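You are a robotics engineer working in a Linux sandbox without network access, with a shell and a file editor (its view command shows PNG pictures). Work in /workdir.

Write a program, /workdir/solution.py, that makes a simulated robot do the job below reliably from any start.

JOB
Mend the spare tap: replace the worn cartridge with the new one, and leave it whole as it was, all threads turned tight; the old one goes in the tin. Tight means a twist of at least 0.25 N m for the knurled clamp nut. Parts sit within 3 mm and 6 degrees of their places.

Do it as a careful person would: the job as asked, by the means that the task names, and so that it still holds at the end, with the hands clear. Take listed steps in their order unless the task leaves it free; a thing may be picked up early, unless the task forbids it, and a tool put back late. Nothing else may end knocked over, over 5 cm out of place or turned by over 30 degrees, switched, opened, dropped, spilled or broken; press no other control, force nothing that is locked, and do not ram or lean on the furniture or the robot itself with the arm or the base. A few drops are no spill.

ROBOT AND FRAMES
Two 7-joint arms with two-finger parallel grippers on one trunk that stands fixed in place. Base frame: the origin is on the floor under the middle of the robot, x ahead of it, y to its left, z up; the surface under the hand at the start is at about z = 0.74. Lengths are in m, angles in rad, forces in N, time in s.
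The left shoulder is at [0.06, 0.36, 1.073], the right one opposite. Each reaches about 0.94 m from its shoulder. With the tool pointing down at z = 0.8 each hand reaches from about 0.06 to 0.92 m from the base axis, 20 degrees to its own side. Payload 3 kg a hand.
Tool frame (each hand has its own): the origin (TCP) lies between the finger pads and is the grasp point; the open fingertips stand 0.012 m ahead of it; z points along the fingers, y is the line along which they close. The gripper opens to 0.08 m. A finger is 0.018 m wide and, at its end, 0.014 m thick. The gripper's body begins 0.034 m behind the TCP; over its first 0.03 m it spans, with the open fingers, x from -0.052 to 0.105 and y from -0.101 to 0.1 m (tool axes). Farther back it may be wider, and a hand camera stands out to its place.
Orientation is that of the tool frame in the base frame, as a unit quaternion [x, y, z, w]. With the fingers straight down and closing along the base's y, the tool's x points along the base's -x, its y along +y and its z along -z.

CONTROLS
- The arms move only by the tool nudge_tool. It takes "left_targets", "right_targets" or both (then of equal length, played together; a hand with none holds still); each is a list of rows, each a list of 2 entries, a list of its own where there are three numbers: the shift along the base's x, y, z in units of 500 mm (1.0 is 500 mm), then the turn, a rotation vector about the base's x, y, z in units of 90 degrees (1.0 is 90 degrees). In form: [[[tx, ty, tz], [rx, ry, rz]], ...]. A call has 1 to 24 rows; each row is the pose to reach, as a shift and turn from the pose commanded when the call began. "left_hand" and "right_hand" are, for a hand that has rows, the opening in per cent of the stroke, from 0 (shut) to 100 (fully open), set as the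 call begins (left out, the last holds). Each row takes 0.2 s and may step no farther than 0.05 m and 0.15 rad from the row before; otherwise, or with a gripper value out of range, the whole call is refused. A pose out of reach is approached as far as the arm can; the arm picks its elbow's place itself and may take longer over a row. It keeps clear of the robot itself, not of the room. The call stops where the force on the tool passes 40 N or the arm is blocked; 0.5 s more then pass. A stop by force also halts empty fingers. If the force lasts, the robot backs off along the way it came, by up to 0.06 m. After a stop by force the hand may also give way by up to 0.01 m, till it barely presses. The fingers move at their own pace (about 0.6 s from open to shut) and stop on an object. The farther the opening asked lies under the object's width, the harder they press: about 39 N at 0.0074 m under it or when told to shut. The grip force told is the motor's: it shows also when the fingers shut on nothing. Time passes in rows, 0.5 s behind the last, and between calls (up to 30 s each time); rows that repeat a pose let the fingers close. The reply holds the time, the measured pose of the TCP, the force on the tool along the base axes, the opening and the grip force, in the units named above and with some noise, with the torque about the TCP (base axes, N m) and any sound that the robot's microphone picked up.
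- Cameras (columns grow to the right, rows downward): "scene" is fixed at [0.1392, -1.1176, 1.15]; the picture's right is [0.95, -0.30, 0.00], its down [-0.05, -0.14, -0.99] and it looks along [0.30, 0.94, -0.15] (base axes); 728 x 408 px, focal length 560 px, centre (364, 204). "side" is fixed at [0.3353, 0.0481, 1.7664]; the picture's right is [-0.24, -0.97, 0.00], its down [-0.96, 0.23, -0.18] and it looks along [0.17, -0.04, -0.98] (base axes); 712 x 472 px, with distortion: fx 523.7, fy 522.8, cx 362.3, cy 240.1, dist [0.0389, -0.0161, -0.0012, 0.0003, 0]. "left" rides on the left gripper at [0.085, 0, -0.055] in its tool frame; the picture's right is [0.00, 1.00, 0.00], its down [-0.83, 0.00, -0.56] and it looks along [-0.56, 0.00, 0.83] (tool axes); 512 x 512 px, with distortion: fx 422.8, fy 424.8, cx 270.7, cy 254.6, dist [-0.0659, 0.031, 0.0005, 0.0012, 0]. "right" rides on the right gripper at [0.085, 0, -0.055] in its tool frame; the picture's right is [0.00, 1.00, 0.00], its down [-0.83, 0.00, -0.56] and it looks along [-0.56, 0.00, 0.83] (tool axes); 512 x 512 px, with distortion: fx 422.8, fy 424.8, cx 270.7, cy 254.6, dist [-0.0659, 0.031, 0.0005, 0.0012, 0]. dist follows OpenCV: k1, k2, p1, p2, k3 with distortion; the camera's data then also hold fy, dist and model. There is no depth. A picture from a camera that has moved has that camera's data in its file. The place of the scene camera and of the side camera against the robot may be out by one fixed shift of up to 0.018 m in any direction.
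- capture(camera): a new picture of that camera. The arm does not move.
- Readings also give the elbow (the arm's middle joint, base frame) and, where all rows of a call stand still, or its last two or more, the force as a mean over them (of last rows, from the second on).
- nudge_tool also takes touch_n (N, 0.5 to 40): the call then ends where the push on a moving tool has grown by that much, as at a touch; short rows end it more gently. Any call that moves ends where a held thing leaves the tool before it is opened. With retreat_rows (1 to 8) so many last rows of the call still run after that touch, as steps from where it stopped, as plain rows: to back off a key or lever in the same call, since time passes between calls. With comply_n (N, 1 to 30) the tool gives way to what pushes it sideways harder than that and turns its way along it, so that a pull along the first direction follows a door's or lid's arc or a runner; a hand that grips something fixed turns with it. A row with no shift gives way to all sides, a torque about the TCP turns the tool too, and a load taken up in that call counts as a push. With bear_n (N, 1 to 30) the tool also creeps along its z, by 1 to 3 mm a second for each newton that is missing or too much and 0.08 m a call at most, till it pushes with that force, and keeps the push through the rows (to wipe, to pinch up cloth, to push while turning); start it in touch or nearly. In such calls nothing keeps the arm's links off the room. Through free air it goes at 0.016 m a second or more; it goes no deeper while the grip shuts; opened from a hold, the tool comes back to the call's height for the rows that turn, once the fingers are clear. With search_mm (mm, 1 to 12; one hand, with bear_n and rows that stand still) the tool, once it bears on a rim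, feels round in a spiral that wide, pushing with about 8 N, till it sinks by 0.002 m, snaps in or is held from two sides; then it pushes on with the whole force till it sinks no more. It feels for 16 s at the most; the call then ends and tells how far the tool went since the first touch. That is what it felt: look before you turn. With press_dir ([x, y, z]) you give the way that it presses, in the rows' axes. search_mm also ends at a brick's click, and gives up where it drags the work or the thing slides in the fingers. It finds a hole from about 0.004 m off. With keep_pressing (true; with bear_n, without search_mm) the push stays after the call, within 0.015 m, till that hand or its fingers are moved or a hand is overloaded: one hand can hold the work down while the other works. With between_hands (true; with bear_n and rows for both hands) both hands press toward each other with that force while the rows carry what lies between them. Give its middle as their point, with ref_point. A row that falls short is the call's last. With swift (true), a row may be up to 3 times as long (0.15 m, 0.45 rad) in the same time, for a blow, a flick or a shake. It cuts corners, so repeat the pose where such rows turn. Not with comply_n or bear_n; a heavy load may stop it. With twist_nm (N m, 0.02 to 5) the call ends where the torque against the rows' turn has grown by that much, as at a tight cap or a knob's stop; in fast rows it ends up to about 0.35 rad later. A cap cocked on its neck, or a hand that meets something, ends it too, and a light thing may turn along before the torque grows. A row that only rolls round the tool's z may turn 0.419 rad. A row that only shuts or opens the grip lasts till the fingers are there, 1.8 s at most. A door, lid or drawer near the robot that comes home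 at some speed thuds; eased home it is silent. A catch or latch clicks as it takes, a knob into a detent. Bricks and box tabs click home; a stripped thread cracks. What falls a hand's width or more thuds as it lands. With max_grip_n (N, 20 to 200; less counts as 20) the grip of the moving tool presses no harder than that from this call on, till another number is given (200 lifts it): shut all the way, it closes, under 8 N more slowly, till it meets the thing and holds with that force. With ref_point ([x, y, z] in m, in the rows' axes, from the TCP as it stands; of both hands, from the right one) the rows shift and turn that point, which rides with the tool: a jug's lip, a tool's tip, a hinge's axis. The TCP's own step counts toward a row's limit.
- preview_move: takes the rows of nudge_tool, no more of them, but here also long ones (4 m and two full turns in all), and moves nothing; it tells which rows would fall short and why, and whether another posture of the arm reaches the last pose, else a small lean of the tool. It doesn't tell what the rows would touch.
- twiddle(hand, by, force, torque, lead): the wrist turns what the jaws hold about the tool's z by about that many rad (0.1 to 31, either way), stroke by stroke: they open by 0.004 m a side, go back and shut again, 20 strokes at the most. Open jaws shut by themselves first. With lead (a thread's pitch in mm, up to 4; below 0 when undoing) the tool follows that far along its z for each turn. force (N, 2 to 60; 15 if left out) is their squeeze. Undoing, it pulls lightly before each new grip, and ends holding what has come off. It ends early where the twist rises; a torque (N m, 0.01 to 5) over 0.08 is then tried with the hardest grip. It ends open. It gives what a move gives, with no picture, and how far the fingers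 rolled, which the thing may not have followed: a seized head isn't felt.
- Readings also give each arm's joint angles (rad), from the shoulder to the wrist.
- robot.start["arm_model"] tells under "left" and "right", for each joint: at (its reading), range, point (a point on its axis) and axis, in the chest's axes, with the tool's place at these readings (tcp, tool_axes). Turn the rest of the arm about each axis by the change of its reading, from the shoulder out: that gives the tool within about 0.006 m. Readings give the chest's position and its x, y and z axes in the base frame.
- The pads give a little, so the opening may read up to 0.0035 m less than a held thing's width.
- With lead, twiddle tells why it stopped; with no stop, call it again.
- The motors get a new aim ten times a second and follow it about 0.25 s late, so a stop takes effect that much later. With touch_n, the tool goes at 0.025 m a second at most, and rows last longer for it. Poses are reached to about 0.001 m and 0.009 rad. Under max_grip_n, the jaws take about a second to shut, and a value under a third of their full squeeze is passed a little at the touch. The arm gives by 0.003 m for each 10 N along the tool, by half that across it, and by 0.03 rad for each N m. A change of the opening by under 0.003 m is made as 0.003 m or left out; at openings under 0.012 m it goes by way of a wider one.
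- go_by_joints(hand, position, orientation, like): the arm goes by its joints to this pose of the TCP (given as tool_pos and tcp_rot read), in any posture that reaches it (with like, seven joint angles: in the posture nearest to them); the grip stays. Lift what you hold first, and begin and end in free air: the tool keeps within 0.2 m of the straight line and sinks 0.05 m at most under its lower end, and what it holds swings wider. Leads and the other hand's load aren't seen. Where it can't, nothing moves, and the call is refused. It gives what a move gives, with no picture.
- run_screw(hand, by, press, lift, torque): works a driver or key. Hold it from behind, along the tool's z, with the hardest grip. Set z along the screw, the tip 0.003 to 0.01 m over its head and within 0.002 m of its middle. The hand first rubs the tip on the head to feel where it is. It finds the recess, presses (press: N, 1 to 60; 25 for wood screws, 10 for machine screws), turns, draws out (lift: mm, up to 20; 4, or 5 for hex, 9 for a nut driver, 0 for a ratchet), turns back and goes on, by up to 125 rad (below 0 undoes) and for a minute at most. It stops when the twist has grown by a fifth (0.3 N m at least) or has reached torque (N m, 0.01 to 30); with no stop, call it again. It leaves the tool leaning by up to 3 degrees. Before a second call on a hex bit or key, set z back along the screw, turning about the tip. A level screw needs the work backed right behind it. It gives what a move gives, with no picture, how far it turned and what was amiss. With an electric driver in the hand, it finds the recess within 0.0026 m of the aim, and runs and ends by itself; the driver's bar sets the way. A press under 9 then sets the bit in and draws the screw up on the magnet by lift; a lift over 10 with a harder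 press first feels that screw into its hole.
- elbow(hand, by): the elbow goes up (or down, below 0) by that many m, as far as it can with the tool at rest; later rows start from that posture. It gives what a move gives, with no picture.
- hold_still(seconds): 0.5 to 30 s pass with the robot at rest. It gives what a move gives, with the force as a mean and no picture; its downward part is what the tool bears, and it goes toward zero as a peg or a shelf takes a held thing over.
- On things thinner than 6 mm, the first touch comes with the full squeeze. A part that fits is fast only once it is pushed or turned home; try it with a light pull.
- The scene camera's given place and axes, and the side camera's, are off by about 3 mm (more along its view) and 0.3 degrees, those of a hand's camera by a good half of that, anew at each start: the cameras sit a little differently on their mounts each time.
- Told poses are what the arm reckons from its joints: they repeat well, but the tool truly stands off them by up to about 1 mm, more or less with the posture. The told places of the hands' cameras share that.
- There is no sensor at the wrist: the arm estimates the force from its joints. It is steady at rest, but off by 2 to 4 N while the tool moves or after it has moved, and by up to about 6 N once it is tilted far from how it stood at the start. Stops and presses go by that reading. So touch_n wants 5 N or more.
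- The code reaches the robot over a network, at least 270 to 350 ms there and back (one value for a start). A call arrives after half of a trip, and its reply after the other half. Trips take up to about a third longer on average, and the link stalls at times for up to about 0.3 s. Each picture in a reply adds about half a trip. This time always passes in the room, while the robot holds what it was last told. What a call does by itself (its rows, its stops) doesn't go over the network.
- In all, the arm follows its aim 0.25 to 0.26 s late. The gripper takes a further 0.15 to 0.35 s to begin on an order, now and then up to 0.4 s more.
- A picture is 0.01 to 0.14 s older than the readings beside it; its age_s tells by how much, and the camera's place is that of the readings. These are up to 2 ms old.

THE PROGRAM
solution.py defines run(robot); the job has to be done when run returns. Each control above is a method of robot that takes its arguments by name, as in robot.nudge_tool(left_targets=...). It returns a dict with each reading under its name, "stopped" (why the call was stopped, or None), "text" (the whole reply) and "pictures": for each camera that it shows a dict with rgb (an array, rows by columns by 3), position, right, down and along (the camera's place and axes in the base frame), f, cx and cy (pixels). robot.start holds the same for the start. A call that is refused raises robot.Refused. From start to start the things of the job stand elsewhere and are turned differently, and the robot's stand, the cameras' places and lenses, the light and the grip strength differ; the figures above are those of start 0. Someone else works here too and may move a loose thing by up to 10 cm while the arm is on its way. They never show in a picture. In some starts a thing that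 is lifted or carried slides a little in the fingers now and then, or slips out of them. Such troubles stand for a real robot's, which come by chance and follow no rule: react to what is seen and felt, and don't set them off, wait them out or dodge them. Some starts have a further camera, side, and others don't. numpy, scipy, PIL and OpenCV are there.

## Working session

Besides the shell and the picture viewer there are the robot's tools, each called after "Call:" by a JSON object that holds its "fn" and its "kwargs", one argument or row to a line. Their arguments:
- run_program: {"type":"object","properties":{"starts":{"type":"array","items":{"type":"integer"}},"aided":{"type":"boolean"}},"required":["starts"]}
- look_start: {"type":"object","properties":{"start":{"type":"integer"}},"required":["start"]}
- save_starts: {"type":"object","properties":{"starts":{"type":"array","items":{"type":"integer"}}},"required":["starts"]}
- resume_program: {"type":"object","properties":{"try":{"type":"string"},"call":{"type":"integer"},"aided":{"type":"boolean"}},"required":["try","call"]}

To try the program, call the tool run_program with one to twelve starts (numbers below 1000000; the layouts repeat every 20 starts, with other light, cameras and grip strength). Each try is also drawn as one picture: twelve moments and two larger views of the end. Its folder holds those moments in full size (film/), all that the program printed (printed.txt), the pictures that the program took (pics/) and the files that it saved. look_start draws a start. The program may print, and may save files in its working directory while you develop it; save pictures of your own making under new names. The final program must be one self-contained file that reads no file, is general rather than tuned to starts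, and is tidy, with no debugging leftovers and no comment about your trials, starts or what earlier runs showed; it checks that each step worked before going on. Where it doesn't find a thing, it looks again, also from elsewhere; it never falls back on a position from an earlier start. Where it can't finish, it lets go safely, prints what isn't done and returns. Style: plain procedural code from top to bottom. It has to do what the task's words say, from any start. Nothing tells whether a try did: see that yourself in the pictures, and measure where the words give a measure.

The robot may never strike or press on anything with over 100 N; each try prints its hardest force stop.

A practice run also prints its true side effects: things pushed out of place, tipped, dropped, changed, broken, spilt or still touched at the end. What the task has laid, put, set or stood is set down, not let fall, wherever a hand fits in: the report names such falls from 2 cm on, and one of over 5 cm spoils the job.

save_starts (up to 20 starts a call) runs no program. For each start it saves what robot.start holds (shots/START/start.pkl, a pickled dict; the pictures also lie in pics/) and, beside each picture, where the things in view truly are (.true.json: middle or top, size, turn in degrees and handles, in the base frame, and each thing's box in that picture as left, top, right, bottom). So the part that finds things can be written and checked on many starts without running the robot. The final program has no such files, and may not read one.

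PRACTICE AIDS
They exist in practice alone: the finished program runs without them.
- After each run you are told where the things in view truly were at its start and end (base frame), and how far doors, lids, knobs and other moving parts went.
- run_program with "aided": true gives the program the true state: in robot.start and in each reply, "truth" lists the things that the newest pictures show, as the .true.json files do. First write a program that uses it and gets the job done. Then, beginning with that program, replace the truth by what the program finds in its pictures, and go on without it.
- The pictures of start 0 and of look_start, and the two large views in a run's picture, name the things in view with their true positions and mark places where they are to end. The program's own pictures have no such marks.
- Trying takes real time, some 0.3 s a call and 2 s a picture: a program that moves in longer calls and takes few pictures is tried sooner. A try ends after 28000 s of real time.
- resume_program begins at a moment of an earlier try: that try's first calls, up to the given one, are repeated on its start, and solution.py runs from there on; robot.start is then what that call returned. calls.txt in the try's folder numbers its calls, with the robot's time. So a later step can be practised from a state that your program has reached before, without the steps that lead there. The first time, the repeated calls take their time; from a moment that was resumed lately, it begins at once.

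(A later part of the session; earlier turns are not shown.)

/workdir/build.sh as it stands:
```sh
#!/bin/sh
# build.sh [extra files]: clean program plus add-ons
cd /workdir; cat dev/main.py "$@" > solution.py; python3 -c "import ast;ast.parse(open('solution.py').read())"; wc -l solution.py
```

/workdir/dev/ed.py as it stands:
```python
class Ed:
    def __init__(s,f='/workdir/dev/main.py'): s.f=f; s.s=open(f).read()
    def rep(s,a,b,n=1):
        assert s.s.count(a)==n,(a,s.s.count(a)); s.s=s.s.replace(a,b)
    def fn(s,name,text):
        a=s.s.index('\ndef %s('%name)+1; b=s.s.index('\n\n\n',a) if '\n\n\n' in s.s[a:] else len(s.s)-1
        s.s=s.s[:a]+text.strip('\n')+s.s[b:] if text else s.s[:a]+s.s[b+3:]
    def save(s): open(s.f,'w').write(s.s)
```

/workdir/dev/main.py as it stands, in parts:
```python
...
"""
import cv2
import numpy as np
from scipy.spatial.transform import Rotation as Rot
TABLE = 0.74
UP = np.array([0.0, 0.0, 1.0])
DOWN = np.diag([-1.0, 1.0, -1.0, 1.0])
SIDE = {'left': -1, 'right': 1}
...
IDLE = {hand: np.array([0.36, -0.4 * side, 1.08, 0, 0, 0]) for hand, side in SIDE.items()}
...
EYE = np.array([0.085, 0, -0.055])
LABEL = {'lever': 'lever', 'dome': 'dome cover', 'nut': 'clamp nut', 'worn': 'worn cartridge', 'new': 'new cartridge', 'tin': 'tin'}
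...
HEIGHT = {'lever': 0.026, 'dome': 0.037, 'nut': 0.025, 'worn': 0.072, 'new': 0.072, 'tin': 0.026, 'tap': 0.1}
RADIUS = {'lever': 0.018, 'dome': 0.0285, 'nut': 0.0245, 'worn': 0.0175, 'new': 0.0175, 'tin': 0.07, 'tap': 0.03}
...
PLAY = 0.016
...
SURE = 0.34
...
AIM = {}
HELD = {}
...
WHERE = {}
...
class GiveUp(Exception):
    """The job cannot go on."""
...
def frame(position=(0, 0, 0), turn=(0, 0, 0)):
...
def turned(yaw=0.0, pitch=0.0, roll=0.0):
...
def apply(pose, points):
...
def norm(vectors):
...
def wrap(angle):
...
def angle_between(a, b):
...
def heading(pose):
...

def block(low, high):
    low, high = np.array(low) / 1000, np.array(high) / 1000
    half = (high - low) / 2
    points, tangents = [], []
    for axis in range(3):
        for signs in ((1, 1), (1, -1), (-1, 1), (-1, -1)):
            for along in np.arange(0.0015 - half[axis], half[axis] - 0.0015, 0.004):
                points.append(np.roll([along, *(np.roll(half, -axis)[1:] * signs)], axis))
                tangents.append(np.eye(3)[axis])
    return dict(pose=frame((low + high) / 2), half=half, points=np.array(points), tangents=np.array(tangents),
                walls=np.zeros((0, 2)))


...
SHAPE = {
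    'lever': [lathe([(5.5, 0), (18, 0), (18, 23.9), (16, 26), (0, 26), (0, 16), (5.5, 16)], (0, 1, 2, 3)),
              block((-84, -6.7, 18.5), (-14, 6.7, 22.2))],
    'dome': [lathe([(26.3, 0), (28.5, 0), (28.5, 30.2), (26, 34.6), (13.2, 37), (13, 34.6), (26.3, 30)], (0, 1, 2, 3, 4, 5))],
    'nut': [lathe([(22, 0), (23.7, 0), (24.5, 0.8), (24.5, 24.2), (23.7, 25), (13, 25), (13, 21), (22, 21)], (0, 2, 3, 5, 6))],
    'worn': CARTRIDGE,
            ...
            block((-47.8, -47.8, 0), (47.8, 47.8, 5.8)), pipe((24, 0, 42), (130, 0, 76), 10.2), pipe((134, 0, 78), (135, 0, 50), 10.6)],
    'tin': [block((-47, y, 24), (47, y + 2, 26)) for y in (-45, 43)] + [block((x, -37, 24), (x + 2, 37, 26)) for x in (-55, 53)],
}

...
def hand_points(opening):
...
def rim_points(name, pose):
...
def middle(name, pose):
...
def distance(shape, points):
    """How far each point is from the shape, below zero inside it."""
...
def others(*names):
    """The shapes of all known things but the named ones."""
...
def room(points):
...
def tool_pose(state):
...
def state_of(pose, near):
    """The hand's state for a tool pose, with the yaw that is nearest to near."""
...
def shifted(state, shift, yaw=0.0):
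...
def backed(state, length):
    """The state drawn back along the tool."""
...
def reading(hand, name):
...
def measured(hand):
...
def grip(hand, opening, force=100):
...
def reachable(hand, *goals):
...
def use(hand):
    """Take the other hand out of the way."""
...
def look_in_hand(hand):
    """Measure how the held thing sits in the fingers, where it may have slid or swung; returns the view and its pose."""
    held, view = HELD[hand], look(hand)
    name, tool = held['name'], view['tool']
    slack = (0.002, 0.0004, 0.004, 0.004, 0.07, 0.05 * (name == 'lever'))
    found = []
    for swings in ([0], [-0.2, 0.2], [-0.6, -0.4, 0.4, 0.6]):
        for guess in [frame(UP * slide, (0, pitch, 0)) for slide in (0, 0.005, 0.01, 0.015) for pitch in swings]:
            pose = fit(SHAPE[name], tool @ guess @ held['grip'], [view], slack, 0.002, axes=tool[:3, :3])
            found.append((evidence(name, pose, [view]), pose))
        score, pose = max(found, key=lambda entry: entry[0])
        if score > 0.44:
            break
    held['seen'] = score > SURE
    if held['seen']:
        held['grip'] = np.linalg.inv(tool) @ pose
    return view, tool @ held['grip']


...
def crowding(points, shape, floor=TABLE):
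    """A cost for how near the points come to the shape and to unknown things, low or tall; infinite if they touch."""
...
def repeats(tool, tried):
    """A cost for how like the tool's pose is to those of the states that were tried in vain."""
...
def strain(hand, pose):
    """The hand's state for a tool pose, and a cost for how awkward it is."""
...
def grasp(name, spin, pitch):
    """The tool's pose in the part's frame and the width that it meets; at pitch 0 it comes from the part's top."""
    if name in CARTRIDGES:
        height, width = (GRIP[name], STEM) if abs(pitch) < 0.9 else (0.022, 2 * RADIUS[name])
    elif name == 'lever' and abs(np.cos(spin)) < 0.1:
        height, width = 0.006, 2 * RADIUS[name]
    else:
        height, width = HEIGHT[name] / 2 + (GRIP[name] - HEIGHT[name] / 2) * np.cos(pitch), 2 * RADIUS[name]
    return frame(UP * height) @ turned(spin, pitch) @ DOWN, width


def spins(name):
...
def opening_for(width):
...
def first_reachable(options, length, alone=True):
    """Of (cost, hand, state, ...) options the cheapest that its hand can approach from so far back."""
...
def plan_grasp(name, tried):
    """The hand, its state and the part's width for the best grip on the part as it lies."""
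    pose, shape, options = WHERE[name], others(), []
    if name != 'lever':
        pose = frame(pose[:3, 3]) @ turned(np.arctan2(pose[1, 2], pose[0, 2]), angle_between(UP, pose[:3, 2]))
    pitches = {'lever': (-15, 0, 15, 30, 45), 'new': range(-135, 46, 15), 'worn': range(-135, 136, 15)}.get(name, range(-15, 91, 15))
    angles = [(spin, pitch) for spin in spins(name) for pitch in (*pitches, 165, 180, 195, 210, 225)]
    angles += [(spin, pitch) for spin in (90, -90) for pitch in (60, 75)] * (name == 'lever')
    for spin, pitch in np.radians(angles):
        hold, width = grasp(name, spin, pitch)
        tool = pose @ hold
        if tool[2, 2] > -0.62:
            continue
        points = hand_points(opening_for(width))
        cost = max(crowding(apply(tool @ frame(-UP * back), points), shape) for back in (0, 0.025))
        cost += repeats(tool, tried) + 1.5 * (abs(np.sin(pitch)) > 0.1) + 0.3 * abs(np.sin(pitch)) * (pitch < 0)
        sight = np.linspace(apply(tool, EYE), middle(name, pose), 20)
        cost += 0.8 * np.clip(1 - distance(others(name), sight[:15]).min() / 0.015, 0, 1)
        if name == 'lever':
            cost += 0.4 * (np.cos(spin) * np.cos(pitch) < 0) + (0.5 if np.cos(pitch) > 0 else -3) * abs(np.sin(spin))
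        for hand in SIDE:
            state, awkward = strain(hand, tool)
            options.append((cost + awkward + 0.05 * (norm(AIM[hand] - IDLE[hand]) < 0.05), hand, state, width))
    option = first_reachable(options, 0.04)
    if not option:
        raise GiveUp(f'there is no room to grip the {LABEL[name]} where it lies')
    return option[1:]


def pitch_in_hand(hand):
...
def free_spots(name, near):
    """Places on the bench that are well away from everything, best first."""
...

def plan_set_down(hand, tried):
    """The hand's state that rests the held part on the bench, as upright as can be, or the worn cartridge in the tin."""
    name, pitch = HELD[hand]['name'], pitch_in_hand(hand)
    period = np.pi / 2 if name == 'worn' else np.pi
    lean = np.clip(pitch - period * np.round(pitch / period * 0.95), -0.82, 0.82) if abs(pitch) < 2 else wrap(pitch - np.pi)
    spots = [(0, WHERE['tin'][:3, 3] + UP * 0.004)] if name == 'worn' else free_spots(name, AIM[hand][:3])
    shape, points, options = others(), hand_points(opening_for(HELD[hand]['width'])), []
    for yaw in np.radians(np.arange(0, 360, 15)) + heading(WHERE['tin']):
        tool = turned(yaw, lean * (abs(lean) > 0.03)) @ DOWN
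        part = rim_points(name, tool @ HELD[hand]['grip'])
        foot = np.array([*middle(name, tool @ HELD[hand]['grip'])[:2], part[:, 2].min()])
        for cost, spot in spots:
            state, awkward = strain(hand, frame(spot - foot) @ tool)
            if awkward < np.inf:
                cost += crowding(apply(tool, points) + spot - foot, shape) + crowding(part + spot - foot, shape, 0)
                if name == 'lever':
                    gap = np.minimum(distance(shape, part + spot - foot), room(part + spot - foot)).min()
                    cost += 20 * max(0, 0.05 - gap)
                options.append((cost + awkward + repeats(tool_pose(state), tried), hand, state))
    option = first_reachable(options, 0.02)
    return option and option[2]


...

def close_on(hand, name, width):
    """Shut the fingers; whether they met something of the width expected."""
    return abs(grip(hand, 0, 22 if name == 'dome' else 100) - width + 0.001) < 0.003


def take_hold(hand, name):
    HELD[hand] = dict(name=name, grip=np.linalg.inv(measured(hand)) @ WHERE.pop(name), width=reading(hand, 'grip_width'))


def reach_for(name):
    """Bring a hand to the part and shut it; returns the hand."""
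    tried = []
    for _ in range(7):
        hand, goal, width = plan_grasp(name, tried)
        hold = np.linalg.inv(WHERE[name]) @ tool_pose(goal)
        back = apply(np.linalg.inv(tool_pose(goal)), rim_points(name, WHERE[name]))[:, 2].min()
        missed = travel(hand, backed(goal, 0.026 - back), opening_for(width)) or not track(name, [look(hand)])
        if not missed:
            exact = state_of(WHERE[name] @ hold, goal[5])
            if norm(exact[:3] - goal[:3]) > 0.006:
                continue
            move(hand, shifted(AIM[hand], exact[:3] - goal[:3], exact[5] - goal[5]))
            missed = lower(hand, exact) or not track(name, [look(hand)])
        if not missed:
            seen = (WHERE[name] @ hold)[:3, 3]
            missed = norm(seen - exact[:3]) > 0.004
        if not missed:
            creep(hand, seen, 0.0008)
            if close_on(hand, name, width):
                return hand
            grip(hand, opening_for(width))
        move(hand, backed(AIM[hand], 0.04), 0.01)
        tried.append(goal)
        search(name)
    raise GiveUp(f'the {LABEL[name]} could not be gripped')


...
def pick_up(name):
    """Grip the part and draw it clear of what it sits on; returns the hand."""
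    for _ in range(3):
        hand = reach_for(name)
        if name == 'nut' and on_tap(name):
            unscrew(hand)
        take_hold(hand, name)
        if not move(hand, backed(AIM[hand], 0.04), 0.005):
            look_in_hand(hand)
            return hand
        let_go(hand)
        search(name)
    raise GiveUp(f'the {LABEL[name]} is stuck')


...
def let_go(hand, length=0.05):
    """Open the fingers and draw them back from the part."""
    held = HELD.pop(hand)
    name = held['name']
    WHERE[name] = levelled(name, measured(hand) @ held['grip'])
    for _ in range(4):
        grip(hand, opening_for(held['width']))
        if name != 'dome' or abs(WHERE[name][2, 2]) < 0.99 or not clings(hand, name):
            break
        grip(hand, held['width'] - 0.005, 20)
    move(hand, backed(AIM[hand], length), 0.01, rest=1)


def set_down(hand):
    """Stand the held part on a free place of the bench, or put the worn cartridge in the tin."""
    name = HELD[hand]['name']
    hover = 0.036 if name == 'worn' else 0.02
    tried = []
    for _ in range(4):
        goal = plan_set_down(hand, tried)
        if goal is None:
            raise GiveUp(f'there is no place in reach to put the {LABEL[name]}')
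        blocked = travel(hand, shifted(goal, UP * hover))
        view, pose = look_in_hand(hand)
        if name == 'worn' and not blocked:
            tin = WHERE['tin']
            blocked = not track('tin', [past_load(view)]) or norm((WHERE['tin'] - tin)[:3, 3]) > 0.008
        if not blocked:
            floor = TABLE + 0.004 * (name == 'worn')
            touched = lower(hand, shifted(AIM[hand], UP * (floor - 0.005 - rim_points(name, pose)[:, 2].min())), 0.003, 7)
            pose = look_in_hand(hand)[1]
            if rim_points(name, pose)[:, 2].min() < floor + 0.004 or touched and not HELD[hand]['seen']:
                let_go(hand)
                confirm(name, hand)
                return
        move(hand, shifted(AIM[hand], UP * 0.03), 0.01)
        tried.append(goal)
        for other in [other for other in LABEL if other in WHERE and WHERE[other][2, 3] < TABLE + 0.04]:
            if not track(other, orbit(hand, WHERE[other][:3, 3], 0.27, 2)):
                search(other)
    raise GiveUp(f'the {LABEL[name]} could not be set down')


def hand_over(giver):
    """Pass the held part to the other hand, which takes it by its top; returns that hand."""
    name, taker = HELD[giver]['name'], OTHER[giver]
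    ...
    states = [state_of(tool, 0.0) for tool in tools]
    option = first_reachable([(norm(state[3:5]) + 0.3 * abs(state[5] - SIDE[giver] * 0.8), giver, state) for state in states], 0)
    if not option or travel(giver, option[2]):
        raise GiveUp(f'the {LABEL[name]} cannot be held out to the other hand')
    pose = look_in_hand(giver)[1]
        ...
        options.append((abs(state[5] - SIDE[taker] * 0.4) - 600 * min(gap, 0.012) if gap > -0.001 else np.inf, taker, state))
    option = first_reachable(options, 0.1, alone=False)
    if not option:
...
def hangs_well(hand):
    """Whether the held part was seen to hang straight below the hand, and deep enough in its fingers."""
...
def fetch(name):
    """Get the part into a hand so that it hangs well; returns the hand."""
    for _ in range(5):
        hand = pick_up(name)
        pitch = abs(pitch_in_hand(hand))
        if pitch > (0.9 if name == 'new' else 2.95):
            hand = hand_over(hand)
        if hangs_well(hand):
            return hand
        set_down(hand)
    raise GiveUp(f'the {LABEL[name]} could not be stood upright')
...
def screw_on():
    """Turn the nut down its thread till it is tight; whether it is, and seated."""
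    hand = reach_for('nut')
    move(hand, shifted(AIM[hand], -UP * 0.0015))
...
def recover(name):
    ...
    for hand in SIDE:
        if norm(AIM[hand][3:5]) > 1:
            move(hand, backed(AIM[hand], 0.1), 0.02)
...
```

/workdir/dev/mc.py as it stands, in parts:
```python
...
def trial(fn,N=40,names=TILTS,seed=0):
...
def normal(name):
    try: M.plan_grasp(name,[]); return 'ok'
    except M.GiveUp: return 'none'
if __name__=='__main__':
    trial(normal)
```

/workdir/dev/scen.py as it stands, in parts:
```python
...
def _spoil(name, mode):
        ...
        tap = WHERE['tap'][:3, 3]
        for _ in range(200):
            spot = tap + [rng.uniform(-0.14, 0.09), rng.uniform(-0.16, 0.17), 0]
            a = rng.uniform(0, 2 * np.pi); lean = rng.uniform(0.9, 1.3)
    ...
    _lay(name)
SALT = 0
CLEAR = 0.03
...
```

View /tmp/o.png

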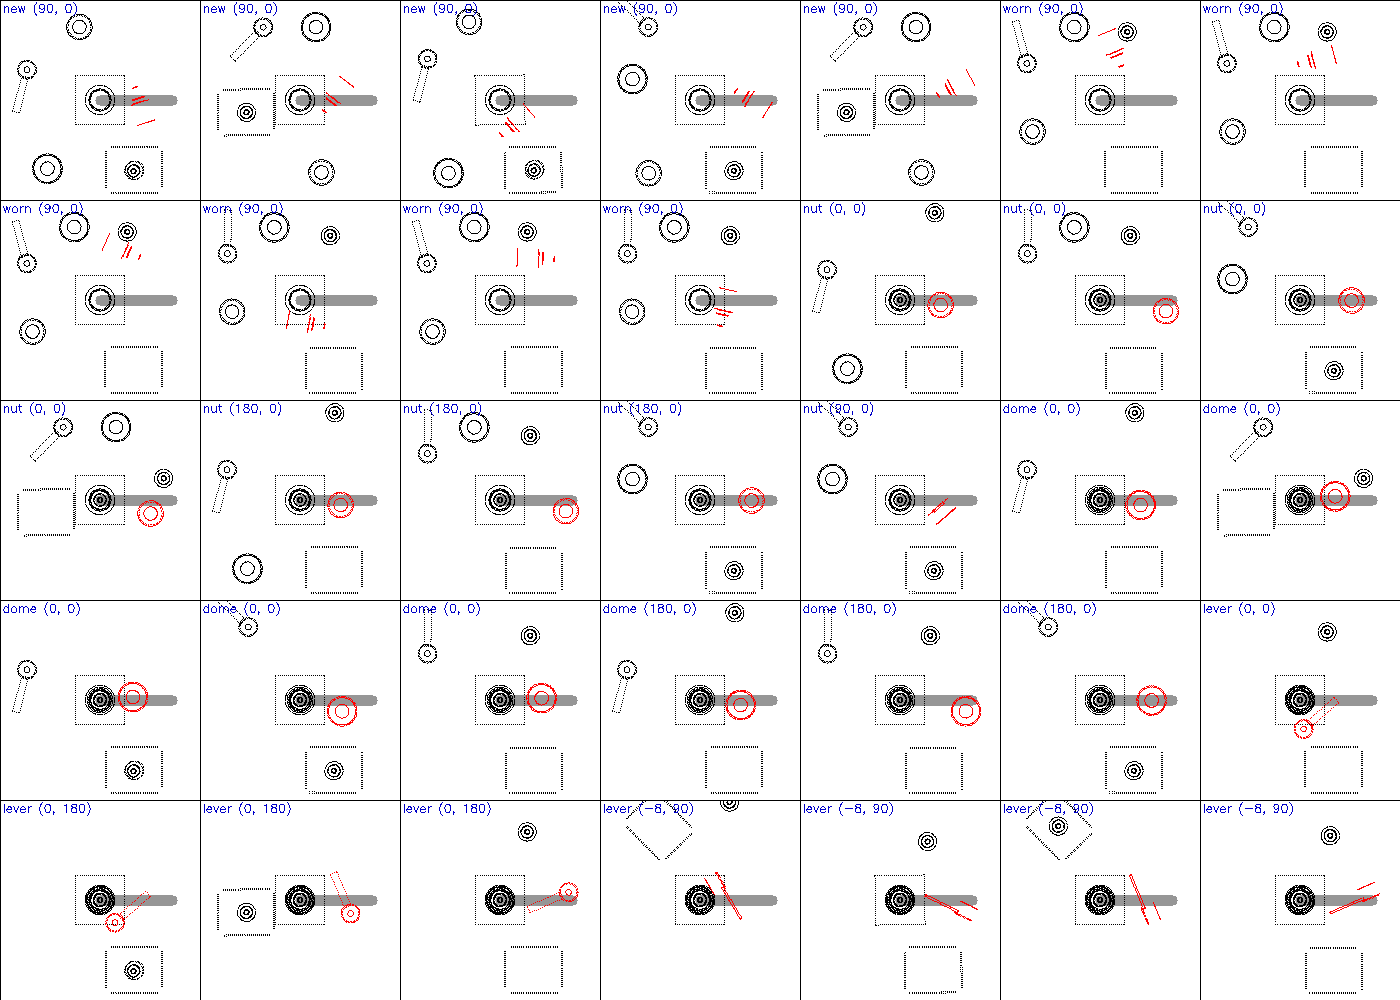

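```bash
cd /workdir && python3 - <<'E'
import sys; sys.path.insert(0,'dev')
from ed import Ed
e=Ed()
e.rep('''def block(low, high):
    low, high''','''def block(low, high, edged=True):
    low, high''')
e.rep('''    for axis in range(3):
        for signs''','''    for axis in range(3 * edged):
        for signs''')
e.rep('''    return dict(pose=frame((low + high) / 2), half=half, points=np.array(points), tangents=np.array(tangents),
                walls=np.zeros((0, 2)))''','''    return dict(pose=frame((low + high) / 2), half=half, points=np.reshape(points, (-1, 3)), tangents=np.reshape(tangents, (-1, 3)),
                walls=np.zeros((0, 2)))''')
e.rep('''    'tin': [block((-47, y, 24), (47, y + 2, 26)) for y in (-45, 43)] + [block((x, -37, 24), (x + 2, 37, 26)) for x in (-55, 53)],
''','''    'tin': [*(block((-47, y - 1, 24), (47, y + 1, 26)) for y in (-44, 44)), *(block((x - 1, -37, 24), (x + 1, 37, 26)) for x in (-54, 54)),
            *(block((-55, y - 3, 0), (55, y + 3, 18), False) for y in (-44, 44)),
            *(block((x - 3, -45, 0), (x + 3, 45, 18), False) for x in (-54, 54))],
''')
e.rep("        height, width = 0.006, 2 * RADIUS[name]","        height, width = 0.005, 2 * RADIUS[name]")
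e.fn('plan_grasp','''
def grips(name):
    """Grips across the part's axis, each as the tool's pose, the width that it meets, and a cost."""
    pose = WHERE[name]
    if name != 'lever':
        pose = frame(pose[:3, 3]) @ turned(np.arctan2(pose[1, 2], pose[0, 2]), angle_between(UP, pose[:3, 2]))
    pitches = {'lever': (-15, 0, 15, 30, 45), 'new': range(-135, 46, 15), 'worn': range(-135, 136, 15)}.get(name, range(-15, 91, 15))
    angles = [(spin, pitch) for spin in spins(name) for pitch in (*pitches, 165, 180, 195, 210, 225)]
    for spin, pitch in np.radians(angles + [(90, 75), (-90, 75)] * (name == 'lever')):
        hold, width = grasp(name, spin, pitch)
        cost = 1.5 * (abs(np.sin(pitch)) > 0.1) + 0.3 * abs(np.sin(pitch)) * (pitch < 0)
        if name == 'lever':
            cost += 0.4 * (np.cos(spin) * np.cos(pitch) < 0) + (0.5 if np.cos(pitch) > 0 else -3) * abs(np.sin(spin))
        for shallow in (0, 0.005)[:1 + (abs(np.sin(pitch)) > 0.6)]:
            yield pose @ hold @ frame(-UP * shallow), width, cost + 40 * shallow


def pinches(name):
    """Grips on any two opposite spots of the part, good enough to carry it into the open."""
    pose = WHERE[name]
    grid = np.mgrid[-85:30:2.5, -30:30:2.5, 0:73:2.5].reshape(3, -1).T / 1000
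    skin = apply(pose, grid[np.abs(distance(SHAPE[name], grid)) < 0.0013])
    x, y = pose[:2, 0 if name == 'lever' else 2]
    for yaw, lean, rise in product(np.radians(range(0, 360, 15)) + np.arctan2(y, x), np.radians([-45, -30, -15, 0, 12, 24]), (0, 0.006)):
        for along in np.arange(-0.078, 0.08, 0.006):
            tool = frame(middle(name, pose) + UP * rise, UP * yaw) @ frame((along, 0, 0), (0, lean, 0)) @ DOWN
            across, closing, depth = ((skin - tool[:3, 3]) @ tool[:3, :3]).T
            on_pads = closing[(np.abs(across) < 0.008) & (np.abs(depth) < 0.011)]
            between = closing[(np.abs(across) < 0.013) & (depth < 0.016)]
            if len(on_pads) > 10 and np.ptp(between) < min(np.ptp(on_pads) + 0.005, 0.074):
                slant = np.ptp(between) - np.ptp(on_pads)
                yield tool @ frame((0, (between.max() + between.min()) / 2, 0)), np.ptp(between), 3 + 100 * slant + 10 * abs(along) + 40 * rise


def hindrance(name, tool, opening):
    """A cost for what is in the way of the hand, of its camera's view, and of the part as it is drawn out and lifted."""
    shape, points, back = others(), apply(tool, hand_points(opening)), -0.04 * tool[:3, 2]
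    cost = crowding(points, shape)
    if cost < np.inf:
        cost = max(cost, crowding(points + 0.6 * back, shape))
        load = np.vstack([points, rim_points(name, WHERE[name])])[::3] + back
        cost += 3 * any(distance(others(name), load + UP * rise).min() < -0.002 for rise in (0, 0.02, 0.04))
        sight = np.linspace(apply(tool, EYE), middle(name, WHERE[name]), 20)
        cost += 0.8 * np.clip(1 - distance(others(name), sight[:15]).min() / 0.015, 0, 1)
    return cost


def plan_grasp(name, tried):
    """The best grip on the part as it lies: the hand, its state, the opening, the part's width, and whether it is a mere pinch."""
    options = []
    for pinched, candidates in ((False, grips), (True, pinches)):
        for tool, width, cost in candidates(name):
            if tool[2, 2] < -0.62:
                opening = min(0.08, width + 0.01) if pinched else opening_for(width)
                cost += hindrance(name, tool, opening) + repeats(tool, tried)
                for hand in SIDE:
                    state, awkward = strain(hand, tool)
                    options.append((cost + awkward + 0.05 * (norm(AIM[hand] - IDLE[hand]) < 0.05), hand, state, opening, width, pinched))
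        option = first_reachable([option for option in options if pinched or option[0] < 5], 0.04)
        if option:
            return option[1:]
    raise GiveUp(f'there is no room to grip the {LABEL[name]} where it lies')
''')
e.rep("import cv2\n","from itertools import product\n\nimport cv2\n")
e.fn('plan_set_down','''
def bound_for_tin(hand):
    return HELD[hand]['name'] == 'worn' and not HELD[hand]['pinched']


def plan_set_down(hand, tried):
    """The hand's state that rests the held part in the tin or on the bench: as upright as can be, or as it lay if only pinched."""
    held, pitch = HELD[hand], pitch_in_hand(hand)
    name = held['name']
    period = np.pi / 2 if name == 'worn' else np.pi
    lean = np.clip(pitch - period * np.round(pitch / period * 0.95), -0.82, 0.82) if abs(pitch) < 2 else wrap(pitch - np.pi)
    lean = held['lean'] if held['pinched'] else lean
    spots = [(0, WHERE['tin'][:3, 3] + UP * 0.004)] if bound_for_tin(hand) else free_spots(name, AIM[hand][:3])
    shape, points, options = others(), hand_points(opening_for(held['width'])), []
    for yaw in np.radians(np.arange(0, 360, 15)) + heading(WHERE['tin']):
        tool = turned(yaw, lean * (abs(lean) > 0.03)) @ DOWN
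        part = rim_points(name, tool @ held['grip'])
        foot = np.array([*middle(name, tool @ held['grip'])[:2], part[:, 2].min()])
        for cost, spot in spots:
            state, awkward = strain(hand, frame(spot - foot) @ tool)
            if awkward < np.inf:
                cost += crowding(apply(tool, points) + spot - foot, shape) + crowding(part + spot - foot, shape, 0)
                if name == 'lever':
                    gap = np.minimum(distance(shape, part + spot - foot), room(part + spot - foot)).min()
                    cost += 20 * max(0, 0.05 - gap)
                options.append((cost + awkward + repeats(tool_pose(state), tried), hand, state))
    option = first_reachable(options, 0.02)
    return option and option[2]
''')
e.fn('close_on','''
def close_on(hand, name, width, pinched=False):
    """Shut the fingers; whether they met something of the width expected, or in a pinch anything at all."""
    met = grip(hand, 0, 22 if name == 'dome' else 100)
    return met > 0.002 if pinched else abs(met - width + 0.001) < 0.003
''')
e.fn('take_hold','''
def take_hold(hand, name, pinched=False):
    tool = measured(hand)
    HELD[hand] = dict(name=name, grip=np.linalg.inv(tool) @ WHERE.pop(name), width=reading(hand, 'grip_width'),
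                      pinched=pinched, lean=np.arcsin(tool[2, 0]))
''')
e.rep('"""Bring a hand to the part and shut it; returns the hand."""','"""Bring a hand to the part and shut it; returns the hand, and whether it only pinches the part."""')
e.rep("        hand, goal, width = plan_grasp(name, tried)","        hand, goal, opening, width, pinched = plan_grasp(name, tried)")
e.rep("backed(goal, 0.026 - back), opening_for(width))","backed(goal, 0.026 - back), opening)")
e.rep('''            if close_on(hand, name, width):
                return hand
            grip(hand, opening_for(width))''','''            if close_on(hand, name, width, pinched):
                return hand, pinched
            grip(hand, opening)''')
e.rep('''        hand = reach_for(name)
''','''        hand, pinched = reach_for(name)
''')
e.rep("        take_hold(hand, name)\n        if not move","        take_hold(hand, name, pinched)\n        if not move")
e.rep("hand = reach_for('nut')","hand = reach_for('nut')[0]",2)
e.rep('''    name = HELD[hand]['name']
    hover = 0.036 if name == 'worn' else 0.02
    tried = []''','''    name, to_tin, tried = HELD[hand]['name'], bound_for_tin(hand), []''')
e.rep("shifted(goal, UP * hover))","shifted(goal, UP * (0.036 if to_tin else 0.02)))")
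e.rep("        if name == 'worn' and not blocked:","        if to_tin and not blocked:")
e.rep("TABLE + 0.004 * (name == 'worn')","TABLE + 0.004 * to_tin")
e.rep('''        pitch = abs(pitch_in_hand(hand))
        if pitch > (0.9 if name == 'new' else 2.95):
            hand = hand_over(hand)
        if hangs_well(hand):
            return hand
''','''        if not HELD[hand]['pinched']:
            if abs(pitch_in_hand(hand)) > (0.9 if name == 'new' else 2.95):
                hand = hand_over(hand)
            if hangs_well(hand):
                return hand
''')
e.rep("    for _ in range(5):\n        hand = pick_up(name)","    for _ in range(7):\n        hand = pick_up(name)")
e.rep("        if norm(AIM[hand][3:5]) > 1:","        if norm(AIM[hand][3:5]) > 1 and AIM[hand][2] > TABLE + 0.25:")
e.save()
e=Ed('dev/mc.py')
e.rep("try: M.plan_grasp(name,[]); return 'ok'","try: return 'pinch' if M.plan_grasp(name,[])[4] else 'ok'")
e.rep("    trial(normal)","    trial(normal,20,sys.argv[1].split(','))")
e.save()
E
python3 -c "
import sys; sys.path.insert(0,'dev')
from main import *
T=turned(0.7,0.3)@DOWN; print(np.arcsin(T[2,0]))"
(time python3 dev/mc.py new,worn,nut > /tmp/a.txt 2>&1) 2>/tmp/ta & (time python3 dev/mc.py dome,lever > /tmp/b.txt 2>&1) 2>/dev/null; wait; cat /tmp/a.txt /tmp/b.txt /tmp/ta
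```

```text
0.3
new (0, 0) {'ok': 20}
new (90, 0) {'pinch': 11, 'none': 5, 'ok': 4}
worn (90, 0) {'none': 4, 'ok': 4, 'pinch': 12}
nut (0, 0) {'ok': 16, 'none': 2, 'pinch': 2}
nut (180, 0) {'ok': 14, 'none': 3, 'pinch': 3}
nut (90, 0) {'pinch': 12, 'ok': 7, 'none': 1}
dome (0, 0) {'ok': 15, 'none': 3, 'pinch': 2}
dome (180, 0) {'ok': 16, 'none': 3, 'pinch': 1}
dome (90, 0) {'pinch': 7, 'ok': 13}
lever (0, 0) {'pinch': 7, 'ok': 13}
lever (0, 180) {'ok': 12, 'pinch': 7, 'none': 1}
lever (-8, 90) {'pinch': 18, 'none': 2}

real	4m42.284s
user	4m39.237s
sys	0m0.195s
```

```bash
cd /workdir && python3 - <<'E'
import sys; sys.path.insert(0,'dev')
from ed import Ed
e=Ed()
e.rep("if pinched or option[0] < 5]","if pinched or option[0] < 10 - 2 * len(tried)]")
e.rep("cost += 3 * any(distance","cost += 8 * any(distance")
e.save()
E
cat > /tmp/t.py <<'E'
import sys; sys.path.insert(0,'/workdir/dev')
from rv import *
from main import *
import glob
n=max(int(f[-7:-4]) for f in glob.glob('/workdir/runs/027_start36/v*.pkl'))
v=load('027_start36',n)
M.reachable=lambda *a:True; M.use=lambda h:h
print(n,WHERE['lever'])
WHERE['lever']=frame((0.0,0.1,0))@WHERE['lever']
for tool,w,c in grips('lever'):
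    if tool[2,2]<-0.62:
        pts=apply(tool,hand_points(opening_for(w)))
        print(np.round(state_of(tool,0),3),c,round(pts[:,2].min()-TABLE,4),hindrance('lever',tool,opening_for(w)))
E
python3 /tmp/t.py | cut -c1-150; python3 dev/rv.py 027_start36 3 0.8 $(python3 -c "
import glob
n=max(int(f[-7:-4]) for f in glob.glob('/workdir/runs/027_start36/v*.pkl'));print('%d-%d'%(n-2,n))")
```

```text
189 [[1.     0.     0.     0.4113]
 [0.     1.     0.     0.079 ]
 [0.     0.     1.     0.74  ]
 [0.     0.     0.     1.    ]]
[ 0.411  0.179  0.757  0.    -0.262  0.   ] 1.5776457135307562 0.0029 1.5315383600292862
[ 0.411  0.179  0.757  0.    -0.     0.   ] 0.0 0.005 0.936035136656296
[0.411 0.179 0.757 0.    0.262 0.   ] 1.5 0.0029 3.151526342210786
[0.411 0.179 0.756 0.    0.524 0.   ] 1.5 0.0016 inf
[0.411 0.179 0.756 0.    0.785 0.   ] 1.5 0.001 inf
[0.415 0.179 0.759 0.    0.785 0.   ] 1.7 0.0045 inf
[ 0.411  0.179  0.757  0.077 -0.25   0.297] 1.7238315658921246 0.0029 1.6277430599865799
[ 0.411  0.179  0.757  0.    -0.     0.297] 0.14618585236136838 0.005 1.1387991157583257
[ 0.411  0.179  0.757 -0.077  0.25   0.297] 1.6461858523613684 0.0029 1.608926605079305
[ 0.411  0.179  0.756 -0.153  0.501  0.297] 1.6461858523613684 0.0016 2.187374173925239
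[ 0.411  0.179  0.756 -0.23   0.751  0.297] 1.6461858523613684 0.001 inf
[ 0.415  0.18   0.759 -0.23   0.751  0.297] 1.8461858523613683 0.0045 2.3603796318804013
[ 0.411  0.179  0.757 -0.077 -0.25  -0.297] 1.7238315658921246 0.0029 1.5315383712051571
[ 0.411  0.179  0.757  0.    -0.    -0.297] 0.14618585236136838 0.005 0.9790651079013473
[ 0.411  0.179  0.757  0.077  0.25  -0.297] 1.6461858523613684 0.0029 1.161600726005321
[ 0.411  0.179  0.756  0.153  0.501 -0.297] 1.6461858523613684 0.0016 inf
[ 0.411  0.179  0.756  0.23   0.751 -0.297] 1.6461858523613684 0.001 inf
[ 0.415  0.178  0.759  0.23   0.751 -0.297] 1.8461858523613683 0.0045 inf
[ 0.411  0.179  0.757  0.146 -0.217  0.593] 1.8572421652661297 0.0029 1.5376477854118398
[ 0.411  0.179  0.757  0.    -0.     0.593] 0.27959645173537345 0.005 1.265673984147911
[ 0.411  0.179  0.757 -0.146  0.217  0.593] 1.7795964517353735 0.0029 1.5529000987058152
[ 0.411  0.179  0.756 -0.293  0.434  0.593] 1.7795964517353735 0.0016 2.417580095726131
[ 0.411  0.179  0.756 -0.439  0.651  0.593] 1.7795964517353735 0.001 inf
[ 0.414  0.181  0.759 -0.439  0.651  0.593] 1.9795964517353735 0.0045 2.736997395367807
[ 0.411  0.179  0.757 -0.146 -0.217 -0.593] 1.8572421652661297 0.0029 1.7650923978623116
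[ 0.411  0.179  0.757  0.    -0.    -0.593] 0.27959645173537345 0.005 1.226662156416578
[ 0.411  0.179  0.757  0.146  0.217 -0.593] 1.7795964517353735 0.0029 1.3483602552467011
[ 0.411  0.179  0.756  0.293  0.434 -0.593] 1.7795964517353735 0.0016 1.8960919340504112
[ 0.411  0.179  0.756  0.439  0.651 -0.593] 1.7795964517353735 0.001 inf
[ 0.414  0.177  0.759  0.439  0.651 -0.593] 1.9795964517353735 0.0045 inf
[ 0.411  0.179  0.757  0.     0.262 -3.142] 1.9776457135307564 0.0029 3.151526342210786
[ 0.411  0.179  0.757  0.    -0.    -3.142] 0.4000000000000001 0.005 0.936035136656296
[ 0.411  0.179  0.757 -0.    -0.262 -3.142] 1.9000000000000001 0.0029 1.1759403521589311
[ 0.411  0.179  0.756 -0.    -0.524 -3.142] 1.9000000000000001 0.0016 inf
[ 0.411  0.179  0.756 -0.    -0.785 -3.142] 1.9000000000000001 0.001 inf
[ 0.408  0.179  0.759 -0.    -0.785 -3.142] 2.1 0.0045 inf
[ 0.411  0.179  0.757 -0.077  0.25  -2.845] 2.1238315658921247 0.0029 1.608926605079305
[ 0.411  0.179  0.757  0.    -0.    -2.845] 0.5461858523613684 0.005 1.1387991157583257
[ 0.411  0.179  0.757  0.077 -0.25  -2.845] 2.0461858523613685 0.0029 1.2920111997620891
[ 0.411  0.179  0.756  0.153 -0.501 -2.845] 2.0461858523613685 0.0016 inf
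[ 0.411  0.179  0.756  0.23  -0.751 -2.845] 2.0461858523613685 0.001 inf
[ 0.408  0.178  0.759  0.23  -0.751 -2.845] 2.2461858523613687 0.0045 inf
[0.411 0.179 0.757 0.077 0.25  2.845] 2.1238315658921243 0.0029 1.1618108236579736
[ 0.411  0.179  0.757  0.    -0.     2.845] 0.5461858523613683 0.005 0.9790651079013473
[ 0.411  0.179  0.757 -0.077 -0.25   2.845] 2.0461858523613685 0.0029 1.195806510980666
[ 0.411  0.179  0.756 -0.153 -0.501  2.845] 2.0461858523613685 0.0016 inf
[ 0.411  0.179  0.756 -0.23  -0.751  2.845] 2.0461858523613685 0.001 inf
[ 0.408  0.18   0.759 -0.23  -0.751  2.845] 2.2461858523613687 0.0045 inf
[ 0.411  0.179  0.757 -0.146  0.217 -2.548] 2.2572421652661294 0.0029 1.5529000987058135
[ 0.411  0.179  0.757  0.    -0.    -2.548] 0.6795964517353734 0.005 1.2656739841479103
[ 0.411  0.179  0.757  0.146 -0.217 -2.548] 2.1795964517353736 0.0029 1.5376477854118404
[ 0.411  0.179  0.756  0.293 -0.434 -2.548] 2.1795964517353736 0.0016 2.0491138076885402
[ 0.411  0.179  0.756  0.439 -0.651 -2.548] 2.1795964517353736 0.001 inf
[ 0.408  0.177  0.759  0.439 -0.651 -2.548] 2.379596451735374 0.0045 inf
[0.411 0.179 0.757 0.146 0.217 2.548] 2.2572421652661294 0.0029 1.9355844417932593
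[ 0.411  0.179  0.757  0.    -0.     2.548] 0.6795964517353734 0.005 1.3027344238673044
[ 0.411  0.179  0.757 -0.146 -0.217  2.548] 2.1795964517353736 0.0029 1.7650923978623116
[ 0.411  0.179  0.756 -0.293 -0.434  2.548] 2.1795964517353736 0.0016 2.831090347211872
[ 0.411  0.179  0.756 -0.439 -0.651  2.548] 2.1795964517353736 0.001 inf
[ 0.408  0.181  0.759 -0.439 -0.651  2.548] 2.379596451735374 0.0045 inf
```

View /tmp/o.png

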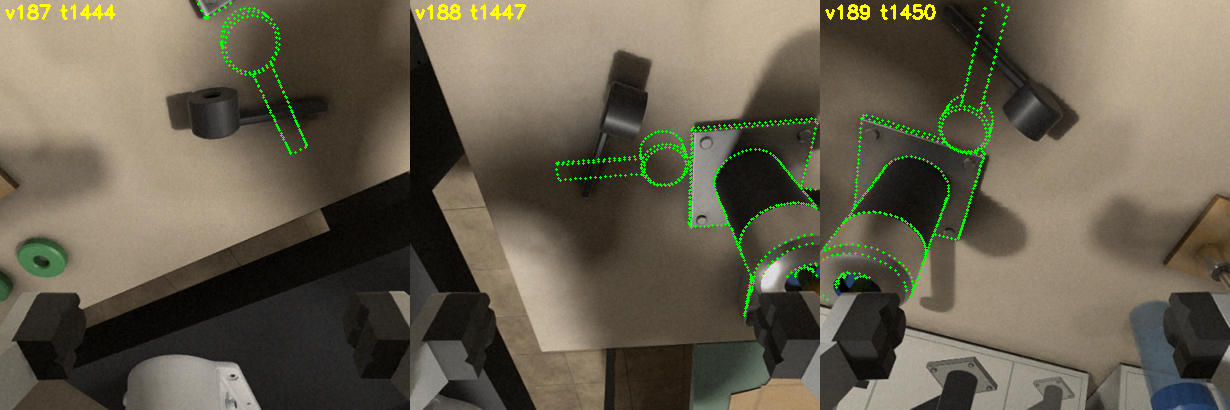

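```bash
cd /workdir && cat > /tmp/t.py <<'E'
import sys; sys.path.insert(0,'/workdir/dev')
from rv import *
from main import *
v=load('027_start36',189)
M.reachable=lambda *a:True; M.use=lambda h:h
WHERE.pop('lever')
for roll in (90,-90):
  P=turned(1.57,np.radians(-8),np.radians(roll)); P=frame(np.array([0.37,0.16,TABLE])-[*middle('lever',P)[:2],rim_points('lever',P)[:,2].min()])@P
  WHERE['lever']=P
  print('tip z',apply(P,np.array([-0.084,0,0.02])), 'hub',middle('lever',P))
  for tool,w,c in grips('lever'):
    if tool[2,2]<-0.62:
        pts=apply(tool,hand_points(opening_for(w)))
        print(np.round(state_of(tool,0),3),round(c,2),round(pts[:,2].min()-TABLE,4),hindrance('lever',tool,opening_for(w)))
E
python3 /tmp/t.py | cut -c1-150 | head -20
```

```text
tip z [0.3769 0.0768 0.7466] hub [0.37   0.16   0.7583]
[ 0.362  0.16   0.758  0.137  0.263 -3.124] 2.0 -0.0012 inf
[ 0.363  0.159  0.763  0.137  0.263 -3.124] 2.2 0.0036 1.9261069612124349
tip z [0.3629 0.0768 0.7466] hub [0.37   0.16   0.7583]
[ 0.378  0.16   0.758  0.136 -0.263 -0.019] 2.0 -0.0012 inf
[ 0.377  0.159  0.763  0.136 -0.263 -0.019] 2.2 0.0036 2.6826788332079925
```

```bash
cd /workdir && cat > dev/mc3.py <<'E'
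"""Monte Carlo of the whole chain of regrips"""
import sys; sys.path.insert(0,'/workdir/dev')
from mc import *
from main import *
def fn(name):
    story=''
    for i in range(6):
        try: hand,goal,opening,width,pinched=M.plan_grasp(name,[])
        except GiveUp: return story+'none'
        tool=tool_pose(goal); AIM[hand]=goal
        HELD[hand]=dict(name=name,grip=np.linalg.inv(tool)@WHERE.pop(name),width=width,pinched=pinched,lean=np.arcsin(tool[2,0]),seen=True)
        if not pinched and name!='worn':
            if abs(pitch_in_hand(hand))>(0.9 if name=='new' else 2.95): return story+'H'
            if hangs_well(hand): return story+'ok'
        story+='p' if pinched else 'g%d'%np.degrees(pitch_in_hand(hand))
        s=M.plan_set_down(hand,[])
        if s is None: return story+'noplace'
        if bound_for_tin(hand): return story[:-1].rstrip('g-0123456789')+'T'
        P=tool_pose(s)@HELD.pop(hand)['grip']
        if not pinched:
            story=story.rstrip('-0123456789')
            t=np.degrees(angle_between(UP,P[:3,2]))
            if t<45: P=frame((*P[:2,3],TABLE),UP*heading(P))
            elif t>135: P=frame((*P[:2,3],TABLE+HEIGHT[name]),UP*heading(P))@turned(0,0,np.pi)
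            else: return story+'tilt'
        WHERE[name]=P
    return story+'loop'
trial(fn,16,sys.argv[1].split(','))
E
(python3 dev/mc3.py new,worn,nut > /tmp/a.txt 2>&1) & (python3 dev/mc3.py dome,lever > /tmp/b.txt 2>&1); wait; cat /tmp/a.txt /tmp/b.txt | cut -c1-200
```

```text
new (0, 0) {'ok': 13, 'gok': 3}
new (90, 0) {'pH': 8, 'none': 4, 'H': 2, 'gok': 2}
worn (90, 0) {'none': 4, 'T': 3, 'pppppploop': 1, 'g-90noplace': 1, 'pg90noplace': 2, 'pT': 5}
nut (0, 0) {'ok': 9, 'none': 2, 'gok': 4, 'pok': 1}
nut (180, 0) {'H': 9, 'none': 3, 'gH': 4}
nut (90, 0) {'pgok': 9, 'gok': 7}
dome (0, 0) {'ok': 7, 'none': 2, 'pok': 1, 'gok': 6}
dome (180, 0) {'H': 9, 'none': 3, 'gH': 4}
dome (90, 0) {'gok': 12, 'pgok': 3, 'pppppploop': 1}
lever (0, 0) {'pok': 6, 'ok': 7, 'gok': 3}
lever (0, 180) {'gH': 4, 'pH': 5, 'H': 6, 'none': 1}
lever (-8, 90) {'pppppploop': 4, 'ppgok': 1, 'gok': 4, 'none': 2, 'pgok': 4, 'pnoplace': 1}
```

```bash
cd /workdir && python3 - <<'E'
import sys; sys.path.insert(0,'dev')
from ed import Ed
e=Ed()
e.rep('''def grips(name):
    """Grips across the part's axis, each as the tool's pose, the width that it meets, and a cost."""
    pose = WHERE[name]
''','''def grips(name, pose):
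    """Grips across the part's axis, each as the tool's pose, the width that it meets, and a cost."""
''')
e.rep('''        for shallow in (0, 0.005)[:1 + (abs(np.sin(pitch)) > 0.6)]:
            yield pose @ hold @ frame(-UP * shallow), width, cost + 40 * shallow
''','''        if (pose @ hold)[2, 2] < -0.62:
            for shallow in (0, 0.005) if abs(np.sin(pitch)) > 0.6 else (0,):
                yield pose @ hold @ frame(-UP * shallow), width, cost + 40 * shallow
''')
e.rep('''def pinches(name):
    """Grips on any two opposite spots of the part, good enough to carry it into the open."""
    pose = WHERE[name]
''','''def pinches(name, pose):
    """Grips on any two opposite spots of the part, good enough to carry it into the open."""
''')
e.rep("def hindrance(name, tool, opening):","def hindrance(name, pose, tool, opening):")
e.rep("np.vstack([points, rim_points(name, WHERE[name])])[::3]","np.vstack([points, rim_points(name, pose)])[::3]")
e.rep("np.linspace(apply(tool, EYE), middle(name, WHERE[name]), 20)","np.linspace(apply(tool, EYE), middle(name, pose), 20)")
e.rep('''        for tool, width, cost in candidates(name):
            if tool[2, 2] < -0.62:
                opening = min(0.08, width + 0.01) if pinched else opening_for(width)
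                cost += hindrance(name, tool, opening) + repeats(tool, tried)
                for hand in SIDE:
                    state, awkward = strain(hand, tool)
                    options.append((cost + awkward + 0.05 * (norm(AIM[hand] - IDLE[hand]) < 0.05), hand, state, opening, width, pinched))
        option = first_reachable([option for option in options if pinched or option[0] < 10 - 2 * len(tried)], 0.04)
''','''        for tool, width, cost in candidates(name, WHERE[name]):
            opening = opening_for(width, pinched)
            cost += hindrance(name, WHERE[name], tool, opening) + repeats(tool, tried)
            for hand in SIDE:
                state, awkward = strain(hand, tool)
                options.append((cost + awkward + 0.05 * (norm(AIM[hand] - IDLE[hand]) < 0.05), hand, state, opening, width, pinched))
        option = first_reachable(ranked(options, np.inf if pinched else 10 - 2 * len(tried)), 0.04)
''')
e.fn('opening_for','''
def opening_for(width, narrow=False):
    return min(0.08, width + 0.01 if narrow else max(width + PLAY, 0.03))
''')
e.fn('first_reachable','''
def ranked(options, limit=np.inf):
    """Those of the (cost, hand, state, ...) options that cost less than the limit, the cheapest first."""
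    return sorted((option for option in options if option[0] < limit), key=lambda option: option[0])


def first_reachable(options, length, alone=True):
    """The first of the options that its hand can approach from so far back."""
    for option in islice(options, 25):
        _, hand, state, *_ = option
        if reachable(use(hand) if alone else hand, backed(state, length), state):
            return option
    return None
''')
e.rep("from itertools import product","from itertools import chain, islice, product")
e.rep("option = first_reachable([(norm(state[3:5]) + 0.3 * abs(state[5] - SIDE[giver] * 0.8), giver, state) for state in states], 0)",
      "option = first_reachable(ranked((norm(state[3:5]) + 0.3 * abs(state[5] - SIDE[giver] * 0.8), giver, state) for state in states), 0)")
e.rep("first_reachable(options, 0.1, alone=False)","first_reachable(ranked(options), 0.1, alone=False)")
e.fn('bound_for_tin','''
def bound_for_tin(held):
    return held['name'] == 'worn' and not held['pinched']


def release_opening(held):
    return opening_for(held['width'], held['pinched'] or bound_for_tin(held))


def easy_to_grip(name, pose):
    return any(min(strain(hand, tool)[1] for hand in SIDE) + hindrance(name, pose, tool, opening_for(width)) < 4
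               for tool, width, _ in grips(name, pose))
''')
e.fn('plan_set_down','''
def plan_set_down(hand, tried):
    """The hand's state that rests the held part in the tin or on the bench: as upright as can be, or as it lay if only pinched."""
    held, pitch = HELD[hand], pitch_in_hand(hand)
    name = held['name']
    period = np.pi / 2 if name == 'worn' else np.pi
    lean = np.clip(pitch - period * np.round(pitch / period * 0.95), -0.82, 0.82) if abs(pitch) < 2 else wrap(pitch - np.pi)
    leans = [held['lean'] if held['pinched'] else lean * (abs(lean) > 0.03)]
    if bound_for_tin(held):
        leans += [-0.35, 0, 0.2]
        spots = [(50 * np.hypot(x, y), apply(WHERE['tin'], np.array([x, y, 0.004]))) for x in (-0.012, 0, 0.012) for y in (-0.006, 0, 0.006)]
    else:
        spots = free_spots(name, AIM[hand][:3])
    shape, points, options = others(), hand_points(release_opening(held)), []
    for yaw, lean in product(np.radians(range(0, 360, 15)) + heading(WHERE['tin']), leans):
        tool = turned(yaw, lean) @ DOWN
        part, gripper = rim_points(name, tool @ held['grip']), apply(tool, points)
        foot = np.array([*middle(name, tool @ held['grip'])[:2], min(part[:, 2].min(), gripper[:, 2].min() - 0.002)])
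        for cost, spot in spots:
            state, awkward = strain(hand, frame(spot - foot) @ tool)
            if awkward < np.inf:
                cost += crowding(gripper + spot - foot, shape) + crowding(part + spot - foot, shape, 0) + 5 * (lean != leans[0])
                if name == 'lever':
                    gap = np.minimum(distance(shape, part + spot - foot), room(part + spot - foot)).min()
                    cost += 20 * max(0, 0.05 - gap)
                options.append((cost + awkward + repeats(tool_pose(state), tried), hand, state))
    options = ranked(options)
    handy = (option for option in options[:200] if held['pinched'] and easy_to_grip(name, tool_pose(option[2]) @ held['grip']))
    option = first_reachable(chain(handy, options), 0.02)
    return option and option[2]
''')
e.rep("bound_for_tin(hand), []","bound_for_tin(HELD[hand]), []")
e.rep("        grip(hand, opening_for(held['width']))\n        if name != 'dome' or abs","        grip(hand, release_opening(held))\n        if name != 'dome' or held['pinched'] or abs")
e.rep("    held['seen'] = score > SURE\n","    held['seen'] = score > SURE and not held['pinched']\n")
e.save()
e=Ed('dev/mc3.py'); e.rep("bound_for_tin(hand)","bound_for_tin(HELD[hand])"); e.save()
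E
(time python3 dev/mc3.py new,worn,nut > /tmp/a.txt 2>&1) 2>/tmp/ta & (python3 dev/mc3.py dome,lever > /tmp/b.txt 2>&1); wait; cat /tmp/a.txt /tmp/b.txt /tmp/ta| cut -c1-200
```

```text
new (0, 0) {'ok': 13, 'gok': 3}
new (90, 0) {'pH': 8, 'none': 4, 'H': 2, 'gok': 2}
worn (90, 0) {'none': 4, 'T': 4, 'pT': 8}
nut (0, 0) {'ok': 9, 'none': 2, 'gok': 4, 'pok': 1}
nut (180, 0) {'H': 9, 'none': 3, 'gH': 4}
nut (90, 0) {'pgok': 9, 'gok': 7}
dome (0, 0) {'ok': 7, 'none': 2, 'pok': 1, 'gok': 6}
dome (180, 0) {'H': 9, 'none': 3, 'gH': 4}
dome (90, 0) {'gok': 12, 'pgok': 4}
lever (0, 0) {'pok': 6, 'ok': 7, 'gok': 3}
lever (0, 180) {'gH': 4, 'pH': 5, 'H': 6, 'none': 1}
lever (-8, 90) {'pgok': 10, 'gok': 4, 'none': 2}

real	3m33.262s
user	3m31.692s
sys	0m0.092s
```

```bash
cd /workdir && sed -i 's/for _ in range(200):/for _ in range(2000):/; s/spot = tap + \[rng.uniform(-0.14, 0.09), rng.uniform(-0.16, 0.17), 0\]/spot = tap + [rng.uniform(-0.11, 0.08), rng.uniform(-0.12, 0.12), 0]/; s/^SALT = 0/SALT = 1/' dev/scen.py && ./build.sh dev/dbg.py dev/scen.py
```

```text
1575 solution.py
```

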